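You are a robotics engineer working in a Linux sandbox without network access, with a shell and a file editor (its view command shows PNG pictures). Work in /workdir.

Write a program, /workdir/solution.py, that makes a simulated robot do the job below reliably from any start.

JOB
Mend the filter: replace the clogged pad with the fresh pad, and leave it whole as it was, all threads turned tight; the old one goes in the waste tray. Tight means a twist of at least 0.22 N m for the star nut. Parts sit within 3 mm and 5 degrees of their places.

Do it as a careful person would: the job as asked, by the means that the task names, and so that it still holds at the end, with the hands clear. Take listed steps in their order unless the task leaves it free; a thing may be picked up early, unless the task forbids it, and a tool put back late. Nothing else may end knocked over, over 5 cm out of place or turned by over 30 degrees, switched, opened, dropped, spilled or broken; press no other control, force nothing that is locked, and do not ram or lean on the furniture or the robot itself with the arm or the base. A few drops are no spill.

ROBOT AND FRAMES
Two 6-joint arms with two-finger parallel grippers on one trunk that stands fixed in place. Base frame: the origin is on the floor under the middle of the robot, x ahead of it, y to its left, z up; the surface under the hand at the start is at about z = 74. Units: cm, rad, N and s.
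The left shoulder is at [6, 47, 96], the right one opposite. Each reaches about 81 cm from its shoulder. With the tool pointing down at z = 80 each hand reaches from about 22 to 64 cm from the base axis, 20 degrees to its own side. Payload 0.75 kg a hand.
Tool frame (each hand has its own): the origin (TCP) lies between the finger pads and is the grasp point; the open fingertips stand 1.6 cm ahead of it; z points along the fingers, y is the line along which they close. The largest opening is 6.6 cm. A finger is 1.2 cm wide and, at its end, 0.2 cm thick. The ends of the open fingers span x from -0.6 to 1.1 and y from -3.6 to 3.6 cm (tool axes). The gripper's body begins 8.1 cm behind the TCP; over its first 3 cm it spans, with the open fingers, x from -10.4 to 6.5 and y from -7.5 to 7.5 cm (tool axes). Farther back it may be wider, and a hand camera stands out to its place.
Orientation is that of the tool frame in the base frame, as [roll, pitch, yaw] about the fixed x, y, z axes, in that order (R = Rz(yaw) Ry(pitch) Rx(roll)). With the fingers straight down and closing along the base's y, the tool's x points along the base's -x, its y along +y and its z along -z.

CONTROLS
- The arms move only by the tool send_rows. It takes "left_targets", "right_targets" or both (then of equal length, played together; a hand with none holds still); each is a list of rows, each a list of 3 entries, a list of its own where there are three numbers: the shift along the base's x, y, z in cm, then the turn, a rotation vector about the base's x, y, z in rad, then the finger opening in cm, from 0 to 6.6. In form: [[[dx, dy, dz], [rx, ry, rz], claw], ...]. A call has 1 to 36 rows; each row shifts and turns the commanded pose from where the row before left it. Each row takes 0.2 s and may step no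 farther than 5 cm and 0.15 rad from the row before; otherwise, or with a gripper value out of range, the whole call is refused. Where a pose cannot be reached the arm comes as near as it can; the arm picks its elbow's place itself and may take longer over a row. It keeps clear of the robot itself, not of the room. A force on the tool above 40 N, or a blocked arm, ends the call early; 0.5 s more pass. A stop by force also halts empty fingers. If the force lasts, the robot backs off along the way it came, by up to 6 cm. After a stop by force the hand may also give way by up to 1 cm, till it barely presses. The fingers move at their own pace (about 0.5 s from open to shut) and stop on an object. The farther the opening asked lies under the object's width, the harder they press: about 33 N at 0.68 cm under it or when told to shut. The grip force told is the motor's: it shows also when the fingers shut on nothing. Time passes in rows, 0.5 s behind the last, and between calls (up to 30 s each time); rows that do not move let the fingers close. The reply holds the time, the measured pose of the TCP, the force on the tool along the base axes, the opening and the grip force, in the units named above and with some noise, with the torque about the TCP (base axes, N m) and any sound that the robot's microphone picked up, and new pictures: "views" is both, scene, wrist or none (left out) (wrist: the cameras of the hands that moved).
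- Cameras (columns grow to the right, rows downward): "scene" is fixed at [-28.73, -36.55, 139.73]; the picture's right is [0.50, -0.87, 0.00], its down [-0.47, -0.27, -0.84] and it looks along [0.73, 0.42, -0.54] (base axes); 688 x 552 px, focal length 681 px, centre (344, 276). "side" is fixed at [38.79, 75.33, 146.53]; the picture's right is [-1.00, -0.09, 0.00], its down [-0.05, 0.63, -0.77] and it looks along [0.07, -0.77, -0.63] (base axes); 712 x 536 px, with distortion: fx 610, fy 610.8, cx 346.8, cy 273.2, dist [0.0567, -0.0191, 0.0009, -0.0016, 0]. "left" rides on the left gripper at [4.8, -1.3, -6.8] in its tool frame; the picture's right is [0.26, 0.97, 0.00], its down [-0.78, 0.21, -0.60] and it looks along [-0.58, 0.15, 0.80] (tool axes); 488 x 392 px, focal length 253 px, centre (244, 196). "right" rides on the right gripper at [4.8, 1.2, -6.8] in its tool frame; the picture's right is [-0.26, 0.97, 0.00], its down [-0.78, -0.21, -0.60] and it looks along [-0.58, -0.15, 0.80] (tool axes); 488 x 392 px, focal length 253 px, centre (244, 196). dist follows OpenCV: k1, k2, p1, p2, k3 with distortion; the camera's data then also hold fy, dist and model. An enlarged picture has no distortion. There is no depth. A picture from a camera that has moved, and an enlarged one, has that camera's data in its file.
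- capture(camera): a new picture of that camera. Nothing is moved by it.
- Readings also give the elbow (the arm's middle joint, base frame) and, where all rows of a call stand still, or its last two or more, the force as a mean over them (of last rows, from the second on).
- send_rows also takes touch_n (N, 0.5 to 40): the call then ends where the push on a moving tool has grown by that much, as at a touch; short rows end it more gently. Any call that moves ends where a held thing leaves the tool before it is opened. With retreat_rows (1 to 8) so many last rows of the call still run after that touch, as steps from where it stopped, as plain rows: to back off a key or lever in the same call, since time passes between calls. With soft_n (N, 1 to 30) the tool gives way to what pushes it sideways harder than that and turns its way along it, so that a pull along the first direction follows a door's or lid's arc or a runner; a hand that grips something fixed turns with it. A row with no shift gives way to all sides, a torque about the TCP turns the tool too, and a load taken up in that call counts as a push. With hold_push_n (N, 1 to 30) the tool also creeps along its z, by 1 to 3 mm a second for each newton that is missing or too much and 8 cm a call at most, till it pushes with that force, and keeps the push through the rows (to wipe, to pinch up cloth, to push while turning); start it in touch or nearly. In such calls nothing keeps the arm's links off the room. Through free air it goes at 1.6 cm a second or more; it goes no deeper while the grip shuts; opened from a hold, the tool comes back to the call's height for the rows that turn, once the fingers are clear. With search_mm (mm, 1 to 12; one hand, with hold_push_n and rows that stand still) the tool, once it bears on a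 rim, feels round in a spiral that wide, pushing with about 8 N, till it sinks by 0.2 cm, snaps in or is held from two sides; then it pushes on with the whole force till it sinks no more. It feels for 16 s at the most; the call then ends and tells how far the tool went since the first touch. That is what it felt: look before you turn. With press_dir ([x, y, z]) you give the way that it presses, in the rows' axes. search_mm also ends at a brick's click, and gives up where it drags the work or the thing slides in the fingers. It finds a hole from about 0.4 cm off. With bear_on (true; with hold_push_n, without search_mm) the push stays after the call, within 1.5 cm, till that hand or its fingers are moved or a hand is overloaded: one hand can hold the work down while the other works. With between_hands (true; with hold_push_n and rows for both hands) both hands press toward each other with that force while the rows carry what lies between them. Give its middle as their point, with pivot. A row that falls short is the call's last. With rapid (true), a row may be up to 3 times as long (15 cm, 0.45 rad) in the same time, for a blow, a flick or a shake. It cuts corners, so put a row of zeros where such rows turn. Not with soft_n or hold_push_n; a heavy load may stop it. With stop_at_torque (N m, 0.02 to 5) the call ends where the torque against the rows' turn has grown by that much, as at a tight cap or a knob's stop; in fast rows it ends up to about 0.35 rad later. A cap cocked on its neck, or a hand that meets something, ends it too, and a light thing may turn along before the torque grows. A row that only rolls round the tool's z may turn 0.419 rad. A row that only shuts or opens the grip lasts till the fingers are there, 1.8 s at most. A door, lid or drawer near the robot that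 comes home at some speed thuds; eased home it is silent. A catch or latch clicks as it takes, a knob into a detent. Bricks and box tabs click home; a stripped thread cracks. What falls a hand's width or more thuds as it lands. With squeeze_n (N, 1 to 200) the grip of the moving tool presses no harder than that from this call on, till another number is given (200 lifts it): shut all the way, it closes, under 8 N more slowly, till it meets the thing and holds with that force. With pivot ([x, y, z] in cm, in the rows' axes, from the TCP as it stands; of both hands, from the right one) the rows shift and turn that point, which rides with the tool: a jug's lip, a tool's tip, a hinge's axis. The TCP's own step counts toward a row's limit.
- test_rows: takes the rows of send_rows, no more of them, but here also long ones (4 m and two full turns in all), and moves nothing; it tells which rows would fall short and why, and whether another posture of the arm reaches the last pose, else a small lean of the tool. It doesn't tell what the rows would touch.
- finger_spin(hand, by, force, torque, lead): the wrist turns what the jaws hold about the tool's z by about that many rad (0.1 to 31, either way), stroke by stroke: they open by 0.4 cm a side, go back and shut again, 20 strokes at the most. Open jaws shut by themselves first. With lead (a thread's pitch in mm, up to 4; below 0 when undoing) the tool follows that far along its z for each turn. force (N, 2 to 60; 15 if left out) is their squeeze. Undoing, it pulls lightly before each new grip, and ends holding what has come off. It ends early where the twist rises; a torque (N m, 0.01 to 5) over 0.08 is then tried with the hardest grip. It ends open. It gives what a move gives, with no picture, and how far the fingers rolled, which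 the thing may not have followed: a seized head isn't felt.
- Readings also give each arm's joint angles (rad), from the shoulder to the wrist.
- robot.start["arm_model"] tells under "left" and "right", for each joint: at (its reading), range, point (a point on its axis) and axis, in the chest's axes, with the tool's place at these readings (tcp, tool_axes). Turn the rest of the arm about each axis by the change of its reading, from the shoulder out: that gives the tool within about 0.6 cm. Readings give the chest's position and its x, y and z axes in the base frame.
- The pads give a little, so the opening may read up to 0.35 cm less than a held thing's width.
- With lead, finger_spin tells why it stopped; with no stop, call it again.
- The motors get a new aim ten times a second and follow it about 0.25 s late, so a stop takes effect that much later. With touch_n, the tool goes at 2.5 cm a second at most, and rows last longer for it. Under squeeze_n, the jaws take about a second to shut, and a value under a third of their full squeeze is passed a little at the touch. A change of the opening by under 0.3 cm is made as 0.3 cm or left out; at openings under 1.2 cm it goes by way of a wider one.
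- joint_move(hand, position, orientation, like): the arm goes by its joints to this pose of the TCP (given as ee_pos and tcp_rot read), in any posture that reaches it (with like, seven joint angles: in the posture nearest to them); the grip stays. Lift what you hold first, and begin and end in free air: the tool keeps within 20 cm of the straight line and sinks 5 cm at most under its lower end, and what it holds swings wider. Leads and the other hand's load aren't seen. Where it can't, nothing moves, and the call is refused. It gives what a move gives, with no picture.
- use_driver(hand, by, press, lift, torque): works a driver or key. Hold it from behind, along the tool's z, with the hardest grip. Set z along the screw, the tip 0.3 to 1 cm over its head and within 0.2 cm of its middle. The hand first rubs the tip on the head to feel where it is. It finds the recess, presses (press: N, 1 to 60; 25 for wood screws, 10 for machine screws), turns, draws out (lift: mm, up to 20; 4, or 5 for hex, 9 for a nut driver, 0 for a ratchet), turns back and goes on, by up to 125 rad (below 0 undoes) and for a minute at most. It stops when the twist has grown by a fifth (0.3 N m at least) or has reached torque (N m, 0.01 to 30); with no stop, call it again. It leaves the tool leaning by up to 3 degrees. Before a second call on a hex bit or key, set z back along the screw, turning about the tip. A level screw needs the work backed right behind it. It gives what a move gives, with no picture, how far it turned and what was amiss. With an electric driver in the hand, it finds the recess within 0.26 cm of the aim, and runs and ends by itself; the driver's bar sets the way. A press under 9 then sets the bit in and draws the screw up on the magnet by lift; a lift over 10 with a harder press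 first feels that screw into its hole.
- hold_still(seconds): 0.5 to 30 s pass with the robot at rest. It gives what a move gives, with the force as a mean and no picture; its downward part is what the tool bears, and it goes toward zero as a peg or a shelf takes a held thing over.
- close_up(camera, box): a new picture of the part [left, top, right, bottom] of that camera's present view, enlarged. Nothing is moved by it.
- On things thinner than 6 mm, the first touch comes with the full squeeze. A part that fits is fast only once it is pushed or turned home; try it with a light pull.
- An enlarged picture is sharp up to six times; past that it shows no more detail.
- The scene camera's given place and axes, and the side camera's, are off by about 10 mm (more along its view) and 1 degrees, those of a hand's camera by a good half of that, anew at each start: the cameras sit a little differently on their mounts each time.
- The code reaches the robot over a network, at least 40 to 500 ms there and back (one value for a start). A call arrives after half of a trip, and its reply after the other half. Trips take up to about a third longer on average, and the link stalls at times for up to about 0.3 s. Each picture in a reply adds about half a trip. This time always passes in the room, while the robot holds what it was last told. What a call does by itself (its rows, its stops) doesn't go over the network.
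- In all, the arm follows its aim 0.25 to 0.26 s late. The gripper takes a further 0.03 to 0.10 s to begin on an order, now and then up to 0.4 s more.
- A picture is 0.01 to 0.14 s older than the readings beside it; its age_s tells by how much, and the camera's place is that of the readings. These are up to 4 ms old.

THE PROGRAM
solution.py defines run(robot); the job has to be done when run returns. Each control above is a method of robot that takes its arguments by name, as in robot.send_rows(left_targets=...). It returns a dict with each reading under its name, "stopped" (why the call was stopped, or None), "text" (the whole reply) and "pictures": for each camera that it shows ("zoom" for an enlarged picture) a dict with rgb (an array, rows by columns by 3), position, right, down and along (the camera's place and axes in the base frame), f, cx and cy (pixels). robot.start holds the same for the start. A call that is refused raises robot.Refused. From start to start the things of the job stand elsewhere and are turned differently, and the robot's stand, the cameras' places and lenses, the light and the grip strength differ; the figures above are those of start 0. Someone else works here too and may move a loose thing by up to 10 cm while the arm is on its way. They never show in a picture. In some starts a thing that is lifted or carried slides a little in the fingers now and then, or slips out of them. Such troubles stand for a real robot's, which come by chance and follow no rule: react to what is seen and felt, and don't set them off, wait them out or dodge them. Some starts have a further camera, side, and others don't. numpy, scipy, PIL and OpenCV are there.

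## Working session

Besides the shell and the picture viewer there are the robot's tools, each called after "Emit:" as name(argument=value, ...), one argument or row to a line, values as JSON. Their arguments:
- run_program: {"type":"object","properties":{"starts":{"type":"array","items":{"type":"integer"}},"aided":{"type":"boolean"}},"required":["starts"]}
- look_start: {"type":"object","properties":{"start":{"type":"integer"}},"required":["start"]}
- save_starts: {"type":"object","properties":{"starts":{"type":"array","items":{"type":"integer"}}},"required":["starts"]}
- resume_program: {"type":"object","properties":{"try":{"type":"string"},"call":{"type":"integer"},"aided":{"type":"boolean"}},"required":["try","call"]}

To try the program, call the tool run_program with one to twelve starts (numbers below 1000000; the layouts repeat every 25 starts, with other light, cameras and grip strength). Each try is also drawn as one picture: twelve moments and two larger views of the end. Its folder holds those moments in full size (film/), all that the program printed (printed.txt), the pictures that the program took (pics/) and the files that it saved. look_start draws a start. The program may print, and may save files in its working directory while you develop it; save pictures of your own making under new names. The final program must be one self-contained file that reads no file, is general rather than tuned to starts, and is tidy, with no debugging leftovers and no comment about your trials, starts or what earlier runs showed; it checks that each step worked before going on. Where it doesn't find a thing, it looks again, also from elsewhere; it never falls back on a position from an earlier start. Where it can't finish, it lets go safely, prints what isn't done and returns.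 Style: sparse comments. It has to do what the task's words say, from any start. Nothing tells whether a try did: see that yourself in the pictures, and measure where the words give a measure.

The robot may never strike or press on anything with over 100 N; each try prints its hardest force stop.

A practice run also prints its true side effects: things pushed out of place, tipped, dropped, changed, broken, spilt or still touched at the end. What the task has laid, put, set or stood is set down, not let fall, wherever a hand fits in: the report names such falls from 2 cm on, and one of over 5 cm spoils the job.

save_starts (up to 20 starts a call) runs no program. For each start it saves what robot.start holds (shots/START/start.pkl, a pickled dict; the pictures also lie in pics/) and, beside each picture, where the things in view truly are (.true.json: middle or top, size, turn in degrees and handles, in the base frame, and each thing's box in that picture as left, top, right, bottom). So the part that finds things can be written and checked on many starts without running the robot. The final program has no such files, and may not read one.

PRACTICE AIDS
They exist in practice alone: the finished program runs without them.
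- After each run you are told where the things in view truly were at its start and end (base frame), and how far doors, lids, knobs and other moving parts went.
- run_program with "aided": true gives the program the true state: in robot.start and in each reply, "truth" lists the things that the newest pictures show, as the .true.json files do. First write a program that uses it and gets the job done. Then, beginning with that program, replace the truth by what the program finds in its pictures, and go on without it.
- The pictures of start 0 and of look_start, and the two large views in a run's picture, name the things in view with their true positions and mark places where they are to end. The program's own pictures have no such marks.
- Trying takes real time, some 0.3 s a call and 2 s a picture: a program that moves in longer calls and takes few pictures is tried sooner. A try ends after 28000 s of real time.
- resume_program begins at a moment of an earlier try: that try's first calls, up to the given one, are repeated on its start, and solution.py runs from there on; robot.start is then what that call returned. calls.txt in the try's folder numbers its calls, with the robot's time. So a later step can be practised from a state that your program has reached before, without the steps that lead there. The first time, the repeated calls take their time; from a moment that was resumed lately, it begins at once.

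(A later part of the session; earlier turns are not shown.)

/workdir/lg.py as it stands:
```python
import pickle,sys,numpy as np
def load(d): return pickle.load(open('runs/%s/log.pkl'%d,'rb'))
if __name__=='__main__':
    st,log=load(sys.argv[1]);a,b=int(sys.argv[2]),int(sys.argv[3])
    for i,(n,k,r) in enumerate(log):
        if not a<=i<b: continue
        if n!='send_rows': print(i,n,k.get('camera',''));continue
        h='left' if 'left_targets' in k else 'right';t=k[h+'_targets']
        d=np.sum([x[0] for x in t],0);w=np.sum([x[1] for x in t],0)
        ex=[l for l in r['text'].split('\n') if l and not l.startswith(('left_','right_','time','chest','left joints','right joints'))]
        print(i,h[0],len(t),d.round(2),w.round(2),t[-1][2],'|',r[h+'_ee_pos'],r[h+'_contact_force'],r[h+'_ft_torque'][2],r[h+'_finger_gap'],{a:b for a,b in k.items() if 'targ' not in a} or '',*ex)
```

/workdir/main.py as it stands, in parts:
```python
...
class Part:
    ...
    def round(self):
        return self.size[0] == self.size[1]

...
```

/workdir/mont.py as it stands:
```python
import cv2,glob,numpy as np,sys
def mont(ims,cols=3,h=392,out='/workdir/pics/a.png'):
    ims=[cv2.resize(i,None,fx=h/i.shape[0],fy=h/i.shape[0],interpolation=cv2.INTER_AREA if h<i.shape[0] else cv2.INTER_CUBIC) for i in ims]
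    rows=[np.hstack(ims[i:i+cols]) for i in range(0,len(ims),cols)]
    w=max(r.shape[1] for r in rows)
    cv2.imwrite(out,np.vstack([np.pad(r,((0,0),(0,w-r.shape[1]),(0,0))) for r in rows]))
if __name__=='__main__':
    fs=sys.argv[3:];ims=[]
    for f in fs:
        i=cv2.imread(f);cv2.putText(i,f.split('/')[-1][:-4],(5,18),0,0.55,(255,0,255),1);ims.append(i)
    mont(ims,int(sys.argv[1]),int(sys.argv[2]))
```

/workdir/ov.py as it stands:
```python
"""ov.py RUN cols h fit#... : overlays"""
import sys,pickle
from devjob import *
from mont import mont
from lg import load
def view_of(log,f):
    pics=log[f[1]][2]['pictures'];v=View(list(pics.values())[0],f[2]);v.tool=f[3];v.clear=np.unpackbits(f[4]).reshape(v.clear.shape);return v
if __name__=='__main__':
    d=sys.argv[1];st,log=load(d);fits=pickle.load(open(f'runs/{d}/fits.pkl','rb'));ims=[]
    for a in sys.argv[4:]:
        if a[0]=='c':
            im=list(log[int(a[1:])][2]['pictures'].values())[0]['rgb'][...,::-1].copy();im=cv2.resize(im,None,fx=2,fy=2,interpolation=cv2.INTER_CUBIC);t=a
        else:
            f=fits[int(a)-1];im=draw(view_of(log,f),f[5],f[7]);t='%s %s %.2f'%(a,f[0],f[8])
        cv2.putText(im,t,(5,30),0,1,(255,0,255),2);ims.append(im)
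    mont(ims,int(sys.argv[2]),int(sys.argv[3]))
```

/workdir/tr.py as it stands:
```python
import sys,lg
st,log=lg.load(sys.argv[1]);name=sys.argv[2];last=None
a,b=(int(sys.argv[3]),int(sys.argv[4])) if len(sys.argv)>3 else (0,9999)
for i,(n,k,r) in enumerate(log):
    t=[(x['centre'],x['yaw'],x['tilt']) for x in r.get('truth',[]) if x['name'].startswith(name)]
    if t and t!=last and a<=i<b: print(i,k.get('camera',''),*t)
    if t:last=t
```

```bash
cd /workdir && python3 - <<'E'
import pickle,numpy as np,lg
from main import *
np.set_printoptions(precision=2,suppress=True)
F=pickle.load(open('runs/016_start1/fits.pkl','rb'));st,log=lg.load('016_start1')
for k in (245,251,254):
    tag,c,cam,tool,_,shape,g,p,q=F[k-1];print(tag,c,'tool',tool[:3,3],tool[:3,2],tool[:3,1],'guess',g[:3,3],'fit',p[:3,3],round(q,2), 'read',log[c-1][2]['left_ee_pos'])
for c in range(581,591):
    if 'left_ee_pos' in log[c][2]:print(c,log[c][2]['left_ee_pos'],log[c][2]['left_tcp_rot'],log[c][2]['time'],log[c][2]['left_finger_gap'],[l for l in log[c][2]['text'].split('\n') if 'ound' in l])
print([t for t in log[587][1]['left_targets']])
E
```

```text
spot star nut 580 tool [31.58 22.26 92.79] [-0.02 -0.01 -1.  ] [ 0.69  0.72 -0.02] guess [33.72 19.91 74.15] fit [33.6  20.02 73.93] 0.56 read [31.59, 22.72, 92.71]
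spot star nut 580 tool [31.58 22.26 92.79] [-0.02 -0.01 -1.  ] [ 0.69  0.72 -0.02] guess [33.47 20.09 74.  ] fit [33.61 20.02 73.78] 0.6 read [31.59, 22.72, 92.71]
sight star nut 582 tool [33.96 19.41 81.01] [-0.01  0.02 -1.  ] [ 0.87 -0.5  -0.02] guess [33.61 20.02 73.78] fit [33.49 19.79 73.77] 0.73 read [34.03, 19.94, 80.95]
581 [34.03, 19.94, 80.95] [-3.108, -0.033, 1.054] 913.8 5.2 []
583 [33.7, 20.04, 79.93] [-3.098, -0.028, 1.059] 915.0 5.2 []
584 [33.52, 20.23, 79.6] [-3.098, -0.028, 1.049] 916.2 5.2 []
585 [33.27, 20.45, 79.7] [-3.097, -0.028, 1.049] 917.4 5.2 []
586 [33.07, 20.59, 79.0] [-3.098, -0.026, 1.05] 918.5 5.2 []
587 [33.11, 20.58, 76.41] [-3.096, -0.026, 1.047] 920.5 5.2 []
588 [33.07, 20.63, 76.29] [-3.096, -0.026, 1.047] 921.7 5.2 []
589 [33.05, 20.62, 76.29] [-3.096, -0.026, 1.052] 922.9 5.2 []
590 [33.05, 20.62, 76.3] [-3.096, -0.026, 1.052] 924.0 2.14 []
[[[-0.34329059332715417, 0.3424505858476756, -0.3468750900817099], [0.019628021715079443, 0.019685909759907146, 0.0009742686271276463], 5.2], [[0.07804407617946651, -0.06787912761470238, -0.5490500453586833], [-0.004853321622962545, -0.004974049801971612, -0.00037975202186132993], 5.2], [[0.07822611563477722, -0.06809216851056732, -0.5489792367781092], [-0.004852328200099874, -0.004974966820947871, -0.0003903239683610174], 5.2], [[0.07841107268031777, -0.06830633843083334, -0.5489206904654225], [-0.004851210905639632, -0.004976004129159008, -0.0004017222045987399], 5.2], [[0.07859864110984205, -0.06852138995151691, -0.5488746545297403], [-0.004849960104808144, -0.004977170806861698, -0.00041404227477793586], 5.2], [[0.0, 0.0, 0.0], [0.0, 0.0, 0.0], 5.2], [[0.0, 0.0, 0.0], [0.0, 0.0, 0.0], 5.2]]
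```

```bash
cd /workdir && cat fr3.py; grep -l test_rows runs/*/calls.txt | head -3
```

```text
"""replays logs: q_cmd - q_read per call -> pickle"""
import pickle,sys,glob
from main import *
from lg import load
np.set_printoptions(precision=1,suppress=True,linewidth=200)
class R:
    def __init__(s,st):s.start=st
    def joint_move(s,**k):return s.start
def replay(d):
    st,log=load(d);A={h:Arm(R(st),h) for h in('left','right')};out={'left':[],'right':[]};qc={}
    for i,(n,k,r) in enumerate(log):
        if n=='joint_move':a=A[k['hand']];a.take(r);a.command=pose(Rotation.from_euler('xyz',k['orientation']).as_matrix(),k['position']);qc[a.hand]=a.inverse(a.command,a.q)
        if n!='send_rows':continue
        h='left' if 'left_targets' in k else 'right';a=A[h];path=[qc[h]];q0=a.q
        for dp,dr,c in k[h+'_targets']:
            a.command=pose(turn(dr)@a.command[:3,:3],a.command[:3,3]+dp);path.append(a.inverse(a.command,path[-1]))
        a.take(r);qc[h]=path[-1];halt=bool(r['stopped'] or 'out of reach' in r['text'])
        out[h].append(dict(i=i,path=np.array(path),q0=q0,q=a.q,claw=c,gap=a.gap,halt=halt,T=a.read,F=r[h+'_contact_force']))
        if halt:a.command=a.read;qc[h]=a.q
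    return out
if __name__=='__main__':
    D={}
    for d in sorted(glob.glob('runs/%s_*'%sys.argv[1])):
        D[d[5:]]=replay(d[5:])
    pickle.dump(D,open('/tmp/fr.pkl','wb'))
```

```bash
cd /workdir && for s in 2 4 10; do echo "== $s"; grep -n -m1 -B6 -A3 "get round the star" runs/016_start$s/trace.txt | cut -c1-200; done; for s in 2 10; do echo "== $s"; grep -n -m1 -B4 -A12 "get round the filter" runs/016_start$s/trace.txt | cut -c1-200 | grep -v "plate\|pad"; done
```

```text
== 2
471-  fit#293 c675 spot star nut q0.59 s6 v1.00 [ 0.  -0.   0.1] [-0.01  0.19 -0.22] 
472-  fit#294 c675 spot star nut q0.51 s4 v1.00 [-0.1 -0.  -1.2] [ 0.07  0.11 -0.08] 
473-  fit#295 c675 spot star nut q0.49 s4 v1.00 [-0.  -0.   1.2] [-0.05  0.12 -0.1 ] 
474-  fit#296 c677 sight star nut q0.73 s16 v1.00 [-0.  -0.1 -0.1] [-0.02  0.13 -0.03] 
475-  fit#297 c677 sight star nut q0.57 s10 v1.00 [-0.1  0.  -8.8] [-0.02  0.11  0.02] 
476-  fit#298 c677 sight star nut q0.48 s7 v1.00 [-0.1  0.   4. ] [-0.09  0.11 -0.02] 
477:Trying again: the fingers did not get round the star nut.
478-recover c682
479-   !! c682 None []
480-       filter foot [45.5, 11.1, 79.7] -77.0 0
== 4
385-  fit#277 c582 spot star nut q0.52 s4 v1.00 [ 0.  -0.   0.3] [-0.01  0.18 -0.19] 
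386-  fit#278 c582 spot star nut q0.49 s4 v1.00 [-0.   0.  -1.2] [ 0.05  0.1  -0.1 ] 
387-  fit#279 c582 spot star nut q0.45 s3 v1.00 [-0.  -0.   0.6] [-0.07  0.09 -0.08] 
388-  fit#280 c584 sight star nut q0.72 s15 v1.00 [-0.  -0.   0.6] [ 0.09  0.14 -0.08] 
389-  fit#281 c584 sight star nut q0.55 s9 v1.00 [-0.1  0.  -7.7] [ 0.09  0.09 -0.03] 
390-  fit#282 c584 sight star nut q0.51 s7 v1.00 [-0.1 -0.   7.7] [ 0.01  0.14 -0.02] 
391:Trying again: the fingers did not get round the star nut.
392-recover c589
393-   !! c589 None []
394-       filter foot [38.2, 6.8, 79.7] -98.0 0
== 10
351-  fit#238 c612 spot star nut q0.60 s6 v1.00 [0. 0. 0.] [ 0.01  0.15 -0.21] 
352-  fit#239 c612 spot star nut q0.51 s4 v1.00 [-0.  -0.  -1.2] [ 0.02  0.1  -0.09] 
353-  fit#240 c612 spot star nut q0.53 s5 v1.00 [-0.  -0.   1.5] [-0.05  0.08 -0.08] 
354-  fit#241 c614 sight star nut q0.72 s16 v1.00 [0.  0.  0.9] [0.01 0.05 0.07] 
355-  fit#242 c614 sight star nut q0.57 s10 v1.00 [ 0.   0.1 -7.4] [ 0.05  0.01 -0.03] 
356-  fit#243 c614 sight star nut q0.53 s8 v1.00 [-0.   0.   5.9] [ 0.04  0.08 -0.06] 
357:Trying again: the fingers did not get round the star nut.
358-recover c619
359-   !! c619 None []
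360-       filter foot [42.0, 5.7, 79.7] -105.0 0
== 2
553-      -2.245 0.5 [-77.0, 164.0, -11.0]
554-slide_filter c806 
555-  fit#339 c808 spot filter q0.63 s34 v0.96 [0.6 0.1 0.5] [ 0.06  0.11 -0.09] 
556-  fit#340 c810 sight filter q0.64 s35 v0.65 [-0.1  0.  -0.2] [-0.02 -0.04  0.12] 
557:Trying again: the fingers did not get round the filter.
558-recover c815
559-   !! c815 None []
560-       filter foot [45.5, 11.1, 79.7] -77.0 0
566-       star nut [44.4, 15.8, 84.6] 164.0 0
567-       star nut [46.6, 6.5, 84.6] -11.0 0
569-       waste tray [47.3, -17.2, 75.4] 93.0 0
== 10
429-      -1.887 0.4 [-105.0, 47.0, -57.0]
430-slide_filter c733 
431-  fit#281 c735 spot filter q0.70 s50 v1.00 [-0.4  0.7 -0.2] [ 0.04  0.12 -0.04] 
432-  fit#282 c737 sight filter q0.70 s39 v0.72 [ 0.2 -0.3  0.1] [-0.06 -0.16  0.05] 
433:Trying again: the fingers did not get round the filter.
434-recover c742
435-   !! c742 None []
436-       filter foot [42.0, 5.7, 79.7] -105.0 0
442-       star nut [43.3, 10.4, 84.6] 47.0 0
443-       star nut [40.7, 1.1, 84.6] -57.0 0
445-       waste tray [56.7, -25.0, 75.4] -90.0 0
```

```bash
cd /workdir && (python3 fr3.py 016 &) ; python3 lg.py 016_start2 676 684 | cut -c1-150; python3 lg.py 016_start4 583 590| cut -c1-150; echo; python3 lg.py 016_start2 807 830 | cut -c1-330; python3 tr.py 016_start2 "filter f" 800 840;  python3 ov.py 016_start2 3 392 296 339 340
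```

```text
676 capture left
677 l 3 [ 0.03  0.01 -0.56] [ 0. -0. -0.] 5.2 | [54.5, 24.67, 80.34] [2.9, -1.0, 2.1] 0.01 5.19 
678 l 3 [-0.16  0.05 -0.36] [ 0.  0. -0.] 5.2 | [54.4, 24.71, 79.99] [2.0, 0.3, 2.0] 0.01 5.19 
679 l 3 [-0.04 -0.    0.  ] [-0.   -0.01 -0.  ] 5.2 | [54.37, 24.71, 79.96] [1.4, 0.0, 3.1] 0.04 5.19 
680 l 3 [-0.03  0.01 -0.09] [ 0.  0. -0.] 5.2 | [54.36, 24.69, 79.87] [2.0, -0.1, 2.7] 0.06 5.19 
681 l 9 [-0.08  0.   -2.78] [ 0.  0. -0.] 5.2 | [54.09, 24.77, 76.91] [-3.7, 2.0, 2.4] 0.08 5.19 
682 capture scene
683 l 9 [ 0.39 -0.07 15.48] [ 0.   -0.01  0.02] 5.2 | [54.31, 24.68, 90.53] [1.8, -0.2, -4.0] 0.02 5.19 
583 capture left
584 l 3 [ 0.11 -0.04 -0.38] [ 0.   -0.01  0.01] 5.2 | [51.57, 16.17, 80.41] [3.0, -1.8, 1.8] -0.01 5.2 
585 l 3 [-0.01  0.08 -0.04] [ 0.   -0.01  0.  ] 5.2 | [51.6, 16.28, 80.39] [2.6, -2.1, 0.6] -0.07 5.2 
586 l 3 [ 0.03 -0.02  0.3 ] [-0.   -0.01  0.  ] 5.2 | [51.58, 16.38, 80.03] [7.1, -3.8, -0.4] -0.07 5.2 
587 l 3 [ 0.06 -0.19  0.4 ] [-0.01 -0.01 -0.01] 5.2 | [51.53, 16.33, 79.91] [10.4, -7.7, -3.2] 0.08 5.2 
588 l 8 [-0.24  0.3  -3.9 ] [0.02 0.02 0.01] 5.2 | [51.48, 16.3, 77.64] [1.5, -0.8, 1.9] -0.06 5.2 
589 capture scene

807 capture left
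808 l 12 [  2.72  -2.84 -13.39] [ 0.05  0.04 -0.62] 6.6 | [45.9, 10.39, 87.39] [1.5, -0.4, 2.2] 0.08 6.57 
809 capture left
810 l 3 [ 0.17 -0.19  1.42] [-0.02 -0.03  0.  ] 6.6 | [45.87, 10.43, 87.26] [9.2, -9.2, -0.5] -0.05 6.57 
811 l 3 [-0.01 -0.03  0.29] [-0.01 -0.01 -0.01] 6.6 | [45.92, 10.4, 87.57] [10.3, -8.9, -1.2] -0.01 6.57 
812 l 3 [-0.13 -0.06 -0.13] [-0.01  0.    0.  ] 6.6 | [45.8, 10.26, 87.52] [10.3, -9.2, -0.7] -0.01 6.57 
813 l 3 [0.27 0.17 0.06] [ 0.   -0.01 -0.  ] 6.6 | [45.8, 10.28, 87.54] [10.1, -10.5, -0.9] 0.09 6.57 
814 l 12 [-0.04  0.14 -5.47] [0.01 0.02 0.01] 6.6 | [45.9, 10.23, 83.64] [0.9, -0.9, 3.1] -0.08 6.57 
815 capture scene
816 l 7 [ 0.61 -0.55 10.03] [-0.03 -0.03  0.02] 6.6 | [46.36, 9.9, 91.56] [3.5, -3.5, -2.0] -0.05 6.57 
817 joint_move 
818 joint_move 
819 l 8 [-3.74  4.08  6.8 ] [-0.03 -0.    0.62] 6.6 | [42.79, 13.57, 97.92] [7.8, -6.6, 1.5] -0.06 6.57 
820 capture left
821 l 12 [  2.63  -3.44 -13.18] [ 0.04  0.03 -0.64] 6.6 | [45.44, 10.55, 85.92] [-0.5, 0.8, 1.2] 0.04 6.57 
822 capture left
823 l 10 [ 0.24  0.22 -4.44] [ 0. -0. -0.] 6.6 | [45.46, 10.55, 81.55] [-1.0, -0.1, 2.2] 0.1 6.57 
824 l 2 [0. 0. 0.] [0. 0. 0.] 0.0 | [45.63, 10.62, 81.53] [1.3, -1.4, 3.0] 0.07 5.7 
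825 l 6 [ 1.53 -1.3   0.35] [-0.   -0.01 -0.  ] 0.0 | [45.73, 10.53, 81.48] [0.7, -1.4, 3.2] 0.09 5.73  stops so far: 1, the hardest at 40 N stopped in row 6 (left hand): the force on the tool passed its limit at 40 N (the readings are from after the stop); the commanded pose is now the measured one
826 capture scene
827 l 2 [0. 0. 0.] [0. 0. 0.] 6.6 | [45.76, 10.5, 81.48] [-0.3, 0.6, -0.1] -0.01 6.6  stops so far: 1, the hardest at 40 N
828 l 7 [ 0.39 -0.36 10.72] [-0.03 -0.04  0.01] 6.6 | [46.07, 10.17, 90.85] [-1.1, 0.9, -4.0] 0.08 6.6  stops so far: 1, the hardest at 40 N
829 joint_move 
836  ([45.4, 11.1, 79.7], -77.0, 0)
```

View /workdir/pics/a.png

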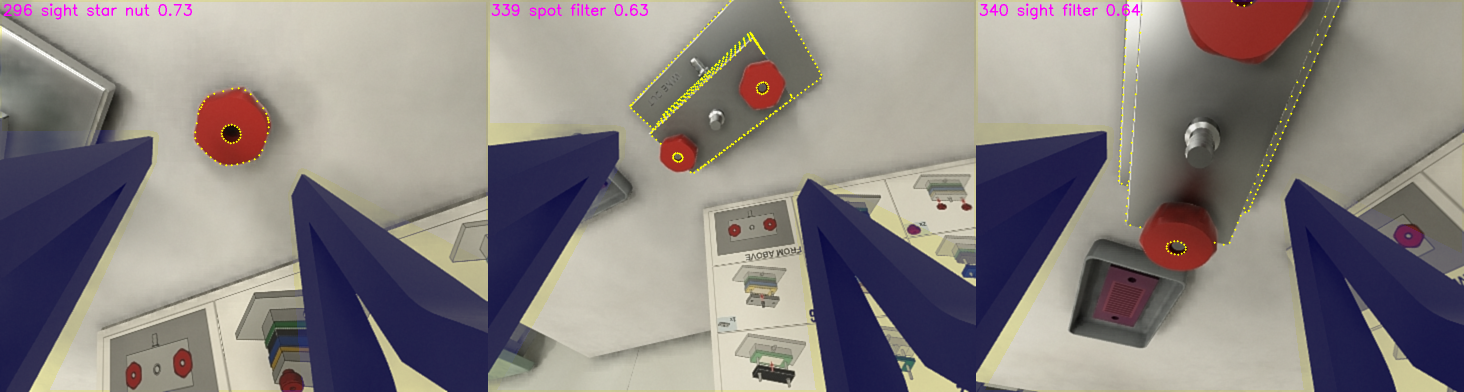

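```bash
cd /workdir && for s in 2 10 14; do c=$(grep -m1 "^slide_filter" runs/016_start$s/trace.txt | sed 's/.* c\([0-9]*\).*/\1/'); echo "== $s $c"; python3 lg.py 016_start$s $((c+5)) $((c+16)) | cut -c1-130; done; echo; python3 lg.py 016_start10 748 754 | cut -c1-200; python3 lg.py 016_start14 755 775 | cut -c1-200|grep -v capt
```

```text
== 2 46
51 l 3 [ 0.03 -0.28  0.29] [-0.01 -0.01 -0.  ] 6.6 | [46.6, 10.0, 85.62] [1.0, -0.1, 0.7] -0.01 6.6 
52 l 9 [-0.15 -0.13 -4.37] [ 0.    0.01 -0.  ] 6.6 | [46.73, 9.79, 81.87] [3.6, -1.3, 2.6] -0.07 6.6 
53 l 2 [0. 0. 0.] [0. 0. 0.] 0.0 | [46.57, 9.73, 81.81] [0.0, -1.0, 5.7] 0.0 5.7 
54 l 6 [-0.89  0.72  1.4 ] [-0.02 -0.02 -0.  ] 0.0 | [46.15, 10.08, 81.86] [22.5, -18.8, -7.5] 0.07 5.73 
55 l 3 [-0.43  0.41 -0.03] [ 0.02  0.02 -0.02] 0.0 | [45.84, 10.39, 81.84] [19.3, -17.8, -10.9] 0.18 5.73 
56 l 3 [-0.3   0.15 -0.03] [ 0.01  0.01 -0.01] 0.0 | [45.61, 10.54, 81.87] [18.8, -17.5, -10.0] 0.12 5.73 
57 l 1 [ 0.98 -0.78 -0.29] [-0.03 -0.03  0.01] 0.0 | [45.62, 10.53, 81.87] [-7.5, 7.6, -5.1] 0.02 5.73 
58 l 2 [0. 0. 0.] [0. 0. 0.] 6.6 | [45.63, 10.56, 81.9] [-1.4, 1.0, -0.6] 0.05 6.6 
59 l 6 [0.04 0.05 7.95] [-0.01 -0.01  0.01] 6.6 | [45.78, 10.62, 89.0] [1.4, -0.3, -3.9] -0.02 6.6 
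60 l 11 [-3.12  3.57  8.52] [-0.03  0.02  0.65] 6.6 | [42.87, 13.47, 98.3] [8.4, -7.8, 0.9] -0.09 6.6 
61 capture left
== 10 44
49 l 3 [ 0.31 -0.22  1.66] [-0.02 -0.02  0.01] 6.6 | [45.01, 2.48, 80.83] [0.6, -0.1, -3.0] -0.06 6.6 
50 l 3 [ 0.38 -0.37  1.06] [-0.02 -0.02 -0.01] 6.6 | [45.51, 2.09, 82.12] [2.9, -3.3, -1.5] 0.05 6.6 
51 l 2 [0. 0. 0.] [0. 0. 0.] 0.0 | [45.19, 2.09, 82.17] [-4.4, 2.7, -0.7] 0.21 5.71 
52 l 16 [-3.92  3.86 -0.31] [0.01 0.01 0.01] 0.0 | [42.45, 5.39, 82.22] [18.6, -21.5, -3.1] 0.14 5.75 
53 l 3 [-0.65  0.19 -0.02] [ 0.02  0.01 -0.  ] 0.0 | [42.17, 5.68, 82.22] [15.1, -17.0, -6.6] 0.17 5.75 
54 l 3 [-0.27  0.19 -0.02] [ 0.01  0.01 -0.01] 0.0 | [41.92, 5.91, 82.23] [13.7, -16.2, -2.9] 0.19 5.75 
55 l 1 [ 1.13 -0.58 -0.29] [-0.03 -0.03  0.02] 0.0 | [41.88, 5.93, 82.23] [-5.7, 6.2, 0.0] 0.04 5.71 
56 l 2 [0. 0. 0.] [0. 0. 0.] 6.6 | [42.04, 5.75, 82.45] [-4.9, 4.8, -1.2] -0.01 6.6 
57 l 6 [ 0.01 -0.1   8.15] [-0.02 -0.02 -0.01] 6.6 | [42.26, 5.42, 89.65] [1.2, 0.3, -3.7] 0.08 6.6 
58 l 14 [-2.69  4.01  7.99] [0.02 0.1  1.03] 6.6 | [39.73, 9.19, 98.29] [4.1, -4.1, -1.0] -0.08 6.6 
59 capture left
== 14 55
60 r 9 [-0.08 -0.17 -5.61] [-0.02  0.01 -0.  ] 6.6 | [37.55, -0.54, 81.27] [2.5, 1.2, 1.5] 0.03 6.6 
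61 r 3 [0.68 0.04 1.81] [ 0.02 -0.02  0.  ] 6.6 | [37.53, -0.78, 81.26] [0.3, 0.0, -3.6] -0.08 6.6 
62 r 3 [0.06 0.06 0.13] [0.01 0.   0.  ] 6.6 | [37.77, -0.49, 81.83] [4.9, 7.4, -3.3] -0.1 6.6 
63 r 2 [0. 0. 0.] [0. 0. 0.] 0.0 | [37.81, -0.54, 81.86] [-2.1, -0.6, -1.3] -0.12 5.71 
64 r 12 [-2.1  -3.11 -0.06] [0.01 0.   0.01] 0.0 | [36.25, -2.91, 81.9] [15.6, 23.6, -3.8] -0.11 5.71 
65 r 3 [-0.55 -0.16 -0.  ] [-0.02  0.    0.01] 0.0 | [36.05, -3.23, 81.92] [14.1, 21.2, -4.6] -0.19 5.71 
66 r 3 [-0.21 -0.25 -0.02] [-0.01  0.01  0.  ] 0.0 | [35.97, -3.33, 81.92] [13.8, 19.2, -4.7] -0.16 5.71 
67 r 1 [ 0.98  0.89 -0.3 ] [ 0.04 -0.02 -0.01] 0.0 | [35.92, -3.38, 81.94] [-1.5, -1.8, 0.5] -0.06 5.71 
68 r 2 [0. 0. 0.] [0. 0. 0.] 6.6 | [36.07, -3.14, 81.93] [4.2, 6.6, -1.3] -0.04 6.6 
69 r 6 [0.14 0.14 7.9 ] [ 0.02 -0.02 -0.01] 6.6 | [36.21, -3.06, 89.02] [-0.1, 1.3, -4.0] -0.04 6.6 
70 r 10 [-2.31 -4.12  8.85] [-0.    0.03 -0.51] 6.6 | [34.07, -6.61, 98.52] [2.0, 3.5, -1.8] 0.08 6.6 

748 l 15 [  2.12  -3.47 -13.06] [-0.01 -0.01 -1.01] 6.6 | [41.75, 5.95, 85.99] [-0.5, 0.6, 2.0] 0.08 6.6 
749 capture left
750 l 3 [ 0.5  -0.44  0.33] [-0.01 -0.01  0.02] 6.6 | [42.1, 5.71, 86.03] [-7.2, 9.2, 0.1] -0.06 6.6 
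751 l 10 [-0.09  0.29 -4.7 ] [0.01 0.01 0.01] 6.6 | [42.07, 5.74, 81.59] [-1.6, 1.6, 1.5] 0.01 6.6 
752 l 2 [0. 0. 0.] [0. 0. 0.] 0.0 | [41.98, 5.79, 81.56] [3.4, -3.6, 6.1] -0.2 5.71 
753 l 16 [ 3.71 -3.94  0.37] [-0.02 -0.02 -0.01] 0.0 | [42.22, 5.43, 81.46] [9.2, -10.4, 2.5] 0.1 5.75  stops so far: 1, the hardest at 40 N stopped in row 6 (left hand): the force on the tool passed 
755 r 1 [0. 0. 0.] [ 0.   -0.   -0.03] 0.0 | [36.44, 1.22, 86.9] [-2.2, -5.2, 0.0] 0.49 3.4 
757 r 1 [0. 0. 0.] [ 0.   -0.   -0.03] 0.0 | [36.41, 1.23, 86.91] [-6.8, -12.5, -0.1] 0.66 3.43 
759 r 1 [0.17 0.52 2.03] [ 0.03 -0.05  0.02] 0.0 | [36.41, 1.25, 86.91] [7.9, 13.4, -1.8] 0.11 3.43 
760 r 2 [0. 0. 0.] [0. 0. 0.] 5.2 | [36.69, 1.57, 87.79] [5.3, 7.3, -2.7] 0.09 5.21 
761 r 5 [0.24 0.3  4.47] [ 0.01 -0.04 -0.01] 5.2 | [37.21, 1.92, 93.16] [-4.1, -7.7, -2.5] 0.08 5.21 
762 r 13 [-2.99 -9.18  6.62] [-0.16  0.08  1.17] 6.6 | [33.94, -6.63, 99.56] [5.2, 9.1, 1.7] -0.1 6.6 
764 r 11 [  2.34   3.8  -12.89] [-0.06  0.01  0.49] 6.6 | [36.16, -3.03, 87.98] [-0.7, 1.5, 1.9] -0.08 6.6 
766 r 3 [-0.44  0.12 -0.75] [-0.01 -0.    0.02] 6.6 | [36.1, -3.23, 87.25] [1.3, 1.3, 2.5] -0.11 6.6 
767 r 3 [-0.12 -0.06 -0.64] [-0.01  0.01  0.  ] 6.6 | [36.01, -3.34, 86.63] [0.1, 0.2, 2.0] -0.07 6.6 
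768 r 10 [-0.11  0.01 -4.16] [ 0.  0. -0.] 6.6 | [35.85, -3.24, 82.44] [1.9, 1.0, 2.6] 0.07 6.6 
769 r 3 [ 0.28 -0.26 -0.23] [-0.01 -0.   -0.01] 6.6 | [35.82, -3.3, 82.2] [0.0, 1.2, 2.1] 0.01 6.6 
770 r 3 [ 0.19 -0.2  -0.2 ] [-0.    0.   -0.01] 6.6 | [35.83, -3.38, 82.05] [-0.7, 1.1, 3.0] 0.05 6.6 
771 r 2 [0. 0. 0.] [0. 0. 0.] 0.0 | [35.88, -3.43, 81.98] [-3.9, -4.8, 1.4] 0.1 5.71 
772 r 12 [2.42 3.49 0.56] [ 0.01 -0.01 -0.01] 0.0 | [36.08, -3.2, 81.93] [6.2, 9.0, 3.7] -0.07 5.71  stops so far: 1, the hardest at 40 N stopped in row 6 (right hand): the force on the tool passed it
774 joint_move 
```

```bash
cd /workdir && sleep 45; cat > fr4.py <<'E'
import pickle,numpy as np
np.set_printoptions(precision=1,suppress=True,linewidth=200)
D=pickle.load(open('/tmp/fr.pkl','rb'))
for d,o in D.items():
  for h,L in o.items():
    L=[c for c in L if not c['halt'] and (c['claw']>1 or c['T'][2,3]>88)]
    if len(L)<100:continue
    lag=np.array([c['path'][-1]-c['q'] for c in L])*1000
    # direction of the last real travel of the command within the call
    dq=np.array([c['q']-c['q0'] for c in L])*1000
    dl=np.array([c['path'][-1]-c['path'][max(-5,-len(c['path']))] for c in L])*1000
    row=[]
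    for j in range(6):
        p=(dq[:,j]>4)&(dl[:,j]>1);m=(dq[:,j]<-4)&(dl[:,j]<-1)
        a,b=np.median(lag[p,j]),np.median(lag[m,j]);sd=[1.48*np.median(abs(lag[x,j]-np.median(lag[x,j]))) for x in(p,m)]
        row.append('%5.1f±%4.1f(%.1f,%.1f)'%((a+b)/2,(a-b)/2,*sd))
    print(d[9:],h[0],*row)
E
python3 fr4.py
```

```text
1 l  -0.8± 3.7(2.5,3.3) -14.4±11.2(10.6,9.8)  -6.2± 6.5(7.6,10.3)   0.3± 0.6(2.2,2.3)  -5.4± 1.5(10.7,8.8)   1.3± 5.9(5.5,6.3)
10 l  -0.8± 3.2(3.9,2.6) -18.0±12.0(7.1,10.7)  -6.2± 5.1(10.5,11.7)  -0.3± 0.5(2.0,2.9)  -3.9±-1.2(8.2,10.9)   0.4± 6.6(6.9,6.0)
14 r  -1.4± 3.8(3.6,6.1) -22.6±14.2(6.4,11.2)   1.0± 3.9(11.2,11.6)  -0.3± 1.5(3.2,4.5)  -9.8±-0.0(11.3,11.6)   4.5± 5.5(7.6,13.9)
19 l   0.3± 3.7(2.7,3.5) -15.6±13.2(10.4,11.1)  -5.3± 8.2(13.9,15.8)  -1.2± 0.8(3.0,6.0)  -9.7± 0.2(12.2,11.8)  -2.1± 6.7(7.7,5.2)
2 l  -0.7± 4.5(8.2,3.8) -18.3±11.5(6.2,10.6)  -3.0± 7.1(12.1,11.3)  -0.7± 0.7(2.3,2.5)  -7.1± 1.7(14.1,13.4)  -2.6± 6.4(4.0,6.7)
23 l  -0.3± 3.9(4.3,2.5) -14.3± 8.2(5.7,11.1)  -7.6± 8.5(5.1,7.9)   1.0±-0.5(1.3,2.1)  -3.4± 1.6(4.5,7.3)  -2.9± 4.9(8.3,6.9)
24 l  -2.5± 2.8(3.4,1.7) -19.8±13.3(4.2,5.9)  -6.2± 6.9(4.8,8.3)   0.1± 0.7(4.8,1.8)  -6.2± 0.7(9.0,8.7)  -2.7± 7.2(3.8,5.1)
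4 l  -0.5± 4.1(1.2,3.4) -19.3±13.0(6.3,6.0)  -3.9± 6.6(6.5,8.8)   0.4± 0.6(3.5,4.3)  -6.6±-0.5(15.3,8.0)  -0.6± 6.2(6.0,5.8)
5 l  -5.0± 3.6(4.4,4.6) -10.3±12.9(10.3,6.0)   4.6± 5.2(12.1,10.3)   0.3± 2.3(4.7,7.4) -23.8± 0.9(8.8,9.2)  -7.7± 4.1(16.7,6.4)
6 l  -0.7± 3.6(3.1,2.5) -17.9±12.6(7.2,12.0)  -6.5± 8.6(13.5,11.7)   0.4± 0.9(3.0,4.4)  -6.9± 0.7(12.7,14.2)  -1.4± 7.9(5.6,8.8)
9 l  -2.3± 5.9(3.3,1.9) -18.5±14.5(5.3,7.5)  -0.0± 7.0(5.1,10.0)  -1.0± 0.5(3.1,4.7) -13.1±-0.8(8.5,8.7)  -6.2± 6.7(2.1,7.3)
```

```bash
cd /workdir && cat > slips.py <<'E'
import sys,glob,lg,re
for d in sorted(glob.glob('runs/%s_*'%sys.argv[1])):
    st,log=lg.load(d[5:]);tr=open(d+'/trace.txt').read().split('\n')
    for j,l in enumerate(tr):
        m=re.match('Trying again: the (.*) slipped',l)
        if not m:continue
        c=int(tr[j+1].split('c')[-1])-1;n,k,r=log[c];h='left' if 'left_targets' in k else 'right'
        ctx=[x.split()[0] for x in tr[:j] if x[:1].isalpha()][-1]
        after=[x.split(m.group(1))[1] for x in tr[j+3:j+16] if x.startswith('       '+m.group(1))]
        print(d[9:],m.group(1),ctx,'c',c,'rows',len(k[h+'_targets']),r['stopped'][:18] if r['stopped'] else None,'z',log[c-1][2].get(h+'_ee_pos',log[c-2][2].get(h+'_ee_pos')),r[h+'_ee_pos'],after)
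E
python3 slips.py 016; python3 ov.py 016_start1 4 300 c599 c604; cp pics/a.png pics/b.png; grep -n "find\|Trying" runs/016_start23/trace.txt | tail -8;  tail -60 runs/016_start23/trace.txt | grep "fit#" | sort -k6 -r | head -8
```

```text
start1 collector plate lift c 349 rows 5 stopped in row 5 ( z [46.39, 46.18, 75.93] [46.68, 46.12, 77.95] [' [47.8, 46.2, 74.7] -180.0 0']
start2 fresh pad lift c 359 rows 5 stopped in row 5 ( z [47.44, 48.9, 75.74] [47.55, 48.93, 78.03] [' [49.0, 49.2, 74.4] 1.0 0']
start23 head plate put c 189 rows 22 stopped in row 9 ( z [44.71, 26.79, 88.32] [36.1, 30.91, 89.8] [' [35.9, 22.4, 76.7] -23.0 20']
start23 clogged pad lift c 278 rows 12 stopped in row 12  z [44.6, 26.78, 79.05] [44.9, 26.81, 88.52] [' [46.0, 26.2, 77.9] -23.0 0']
start24 clogged pad put c 262 rows 18 stopped in row 18  z [37.0, 8.27, 88.53] [34.72, -11.53, 79.44] [' [35.1, -13.3, 74.4] -89.0 0']
start6 feed plate thread c 375 rows 28 stopped in row 4 ( z [48.38, 44.66, 77.96] [48.31, 44.7, 86.08] [' [49.4, 44.8, 74.7] -2.0 0']
151:Trying again: the head plate slipped out of the fingers.
164:find c195 head plate
229:Trying again: the head plate is not where it should be.
242:find c214 head plate
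291:Trying again: the clogged pad slipped out of the fingers.
304:find c284 filter
454:    self.find(self.lost[0])
458:  File "/workdir/main.py", line 865, in find
  fit#342 c330 spot filter q0.37 s8 v0.94 [ 0.9  0.8 -0.4] [-0.05 -0.05 -0.69] 
  fit#341 c330 spot filter q0.36 s8 v0.94 [ 0.9  0.7 -0.4] [ 0.33  0.07 -0.69] 
  fit#340 c330 spot filter q0.36 s8 v0.94 [ 0.9  0.7 -0.4] [ 0.33  0.07 -0.69] 
  fit#349 c332 spot filter q0.34 s5 v0.93 [ 2.3  2.9 -4.8] [ 0.83 -0.17 -0.45] 
  fit#348 c332 spot filter q0.34 s5 v0.93 [ 2.3  2.9 -4.8] [ 0.83 -0.17 -0.45] 
  fit#335 c326 spot filter q0.34 s5 v0.91 [1.7 0.6 7.7] [-0.54  0.89 -0.85] 
  fit#346 c330 spot filter q0.34 s5 v0.88 [  2.3   0.6 -12.3] [ 0.13  0.63 -0.5 ] 
  fit#359 c336 spot filter q0.33 s4 v0.94 [-0.3  1.1  3.5] [ 0.38  0.1  -0.78] 
```

View /workdir/pics/b.png

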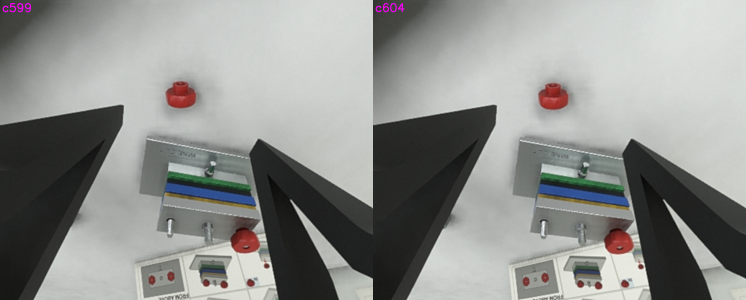

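```bash
cd /workdir && sed -n 283,312p runs/016_start23/trace.txt | cut -c1-130 | grep -v "^       [a-z]"; sed -n 151,245p runs/016_start23/trace.txt | grep -v "^       [^h]" | awk '!/fit#/ || /q0\.[5-9]/' | cut -c1-130
```

```text
  fit#229 c271 spot filter q0.62 s42 v0.94 [0.3 0.2 5.7] [-0.22  0.66  0.21] 
  fit#230 c271 spot filter q0.45 s19 v0.92 [ 0.3 -0.4 -2.4] [0.11 0.1  0.13] 
  fit#231 c271 spot filter q0.27 s-4 v0.58 [ 1.7 -0.2 -0.1] [-0.   -1.04  0.13] 
  fit#232 c271 spot filter q0.13 s-17 v0.48 [-0.1  0.1  1.2] [ 0.12  0.09 -0.02] 
  fit#233 c271 spot filter q0.14 s-22 v0.79 [-0.2 -0.1 -2.3] [ 0.05  0.33 -0.05] 
  fit#234 c271 spot filter q0.20 s-12 v0.93 [-1.2 -0.3  2.4] [-0.3   0.12  0.06] 
  fit#235 c273 sight clogged pad q0.69 s36 v1.00 [ 0.1 -0.3  0.2] [-0.22 -0.05  0.03] 
lift c278 left
Trying again: the clogged pad slipped out of the fingers.
recover c279
   !! c279 stopped in row 12 (left hand): the held thing left the tool; the commanded pose is now the measured one []
find c284 filter
  fit#236 c286 spot filter q0.45 s20 v0.94 [ 0.3  0.2 -0.2] [-0.1   0.12  0.17] 
  fit#237 c286 spot filter q0.45 s20 v0.94 [ 0.3  0.2 -0.2] [-0.1   0.12  0.17] 
  fit#238 c286 spot filter q0.45 s19 v0.94 [0.3 0.2 5.5] [-0.48  0.73  0.17] 
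  fit#239 c286 spot filter q0.34 s5 v0.91 [0.7 0.  1.3] [0.14 0.77 0.07] 
  fit#240 c286 spot filter q0.20 s-12 v0.60 [-0.8 -0.  -0.1] [ 0.22 -0.12  0.08] 
  fit#241 c286 spot filter q0.19 s-14 v0.92 [-0.1 -0.2 -1.3] [-0.26  0.3  -0.05] 
  fit#242 c286 spot filter q0.20 s-11 v0.85 [0.7 0.3 0.6] [-0.1   0.1  -0.01] 
  fit#243 c286 spot filter q0.17 s-14 v0.65 [ 0.1  0.2 -1.7] [-0.04 -0.02  0.  ] 
Trying again: the head plate slipped out of the fingers.
recover c190
   !! c190 stopped in row 9 (left hand): the held thing left the tool; the commanded pose is now the measured one []
       head plate [35.9, 22.4, 76.7] -23.0 20
find c195 head plate
  fit#163 c201 spot head plate q0.59 s6 v0.41 [-12.2  -1.8  -0.4] [-0.15  0.12  0.07] 
  fit#176 c204 spot head plate q0.51 s12 v1.00 [12.2  1.1 -4. ] [-0.67  0.32  0.01] 
  fit#177 c204 spot head plate q0.51 s14 v0.95 [-3.6  1.1 -2.8] [-0.4   0.03  0.33] 
  fit#182 c206 spot head plate q0.55 s17 v1.00 [-0.4 -0.2  0.3] [-0.2  -0.08 -0.15] 
  fit#183 c206 spot head plate q0.55 s17 v1.00 [-0.4 -0.2  0.3] [-0.2  -0.08 -0.15] 
  fit#188 c206 spot head plate q0.52 s4 v0.31 [ 0.1 -0.2  1.1] [-0.22 -0.21  0.12] 
pick c206 left head plate [28. 32. 74.]
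  fit#190 c208 spot head plate q0.57 s19 v1.00 [-0.3 -0.1  0.1] [-0.01 -0.01 -0.04] 
  fit#191 c208 spot head plate q0.57 s19 v1.00 [-0.3 -0.1  0.1] [-0.01 -0.01 -0.04] 
  fit#192 c208 spot head plate q0.51 s14 v1.00 [-0.   0.2  1.6] [ 0.32 -0.29  0.49] 
Trying again: the head plate is not where it should be.
recover c210
   !! c210 None []
       head plate [35.9, 22.4, 76.7] -23.0 20
find c214 head plate
  fit#200 c216 spot head plate q0.50 s14 v1.00 [ 0. -0. -0.] [-0.03  0.11  0.4 ] 
  fit#201 c216 spot head plate q0.50 s14 v1.00 [ 0. -0. -0.] [-0.03  0.11  0.4 ] 
  fit#202 c216 spot head plate q0.50 s14 v1.00 [0.1 0.  1.6] [ 0.33 -0.26  0.4 ] 
```

```bash
cd /workdir && python3 ov.py 016_start23 4 300 176 182 c207 200 c285 236 229 235; sed -n 245,282p runs/016_start23/trace.txt | awk '!/fit#/ || /q0\.[5-9]/' | cut -c1-130 | head -30
```

```text
  fit#202 c216 spot head plate q0.50 s14 v1.00 [0.1 0.  1.6] [ 0.33 -0.26  0.4 ] 
  fit#206 c216 spot head plate q0.51 s4 v0.25 [ 0.1 -0.3  0.7] [-0.23 -0.23  0.13] 
pick c216 left coarse pad [32. 42. 74.]
  fit#208 c218 spot filter q0.61 s43 v0.95 [ 0.2  0.  -0.1] [ 0.05  0.11 -0.05] 
  fit#209 c218 spot filter q0.61 s43 v0.95 [ 0.2  0.  -0.1] [ 0.05  0.11 -0.05] 
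  fit#210 c218 spot filter q0.62 s43 v0.95 [0.1 0.  1.6] [0.17 0.48 0.15] 
  fit#212 c218 spot filter q0.61 s42 v0.95 [ 0.2  0.1 -6.4] [ 0.67 -1.02  0.16] 
  fit#216 c220 sight coarse pad q0.70 s53 v1.00 [ 0.1 -0.3 -1. ] [-0.11 -0.05  0.16] 
lift c224 left
  fit#217 c226 sight_load coarse pad q0.67 s45 v0.91 [ 0.7 -0.4  0.7] [-0.11 -0.04  0.03] 
put c226 left [32. 42. 74.]
  fit#218 c228 sight_load coarse pad q0.63 s41 v0.91 [ 0.3 -1.9 -0.4] [ 0.01  0.01 -0.09] 
pick c234 left feed plate [48. 50. 74.]
  fit#219 c236 spot filter q0.67 s47 v0.94 [ 0.3 -0.   0.2] [-0.04  0.06  0.09] 
  fit#220 c238 sight feed plate q0.75 s41 v0.98 [ 0.2 -0.4  0.2] [-0.15 -0.1   0.06] 
lift c244 left
  fit#221 c246 sight_load feed plate q0.85 s45 v0.86 [ 0.4 -0.3 -0.1] [-0.06 -0.04 -0.  ] 
put c246 left [48. 50. 74.]
  fit#222 c248 sight_load feed plate q0.87 s47 v0.86 [ 0.2 -0.1 -0. ] [-0. -0.  0.] 
pick c252 left collector plate [32. 52. 74.]
  fit#223 c254 spot filter q0.64 s46 v0.96 [ 0.3  0.4 -0.1] [ 0.03  0.02 -0.02] 
  fit#224 c256 sight collector plate q0.65 s31 v1.00 [ 0.1 -0.2 -0. ] [-0.24 -0.09  0.07] 
lift c260 left
  fit#225 c262 sight_load collector plate q0.73 s36 v0.92 [0.5 0.  0.6] [-0.11  0.08 -0.03] 
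put c262 left [32. 52. 74.]
  fit#226 c264 sight_load collector plate q0.82 s44 v0.92 [ 0.2 -3.3 -0.3] [ 0.05  0.02 -0.13] 
discard c269
pick c269 left clogged pad [30.  2. 74.]
  fit#227 c271 spot filter q0.62 s42 v0.94 [0.4 0.1 0.1] [-0.08  0.05  0.02] 
  fit#228 c271 spot filter q0.62 s42 v0.94 [0.4 0.1 0.1] [-0.08  0.05  0.02] 
```

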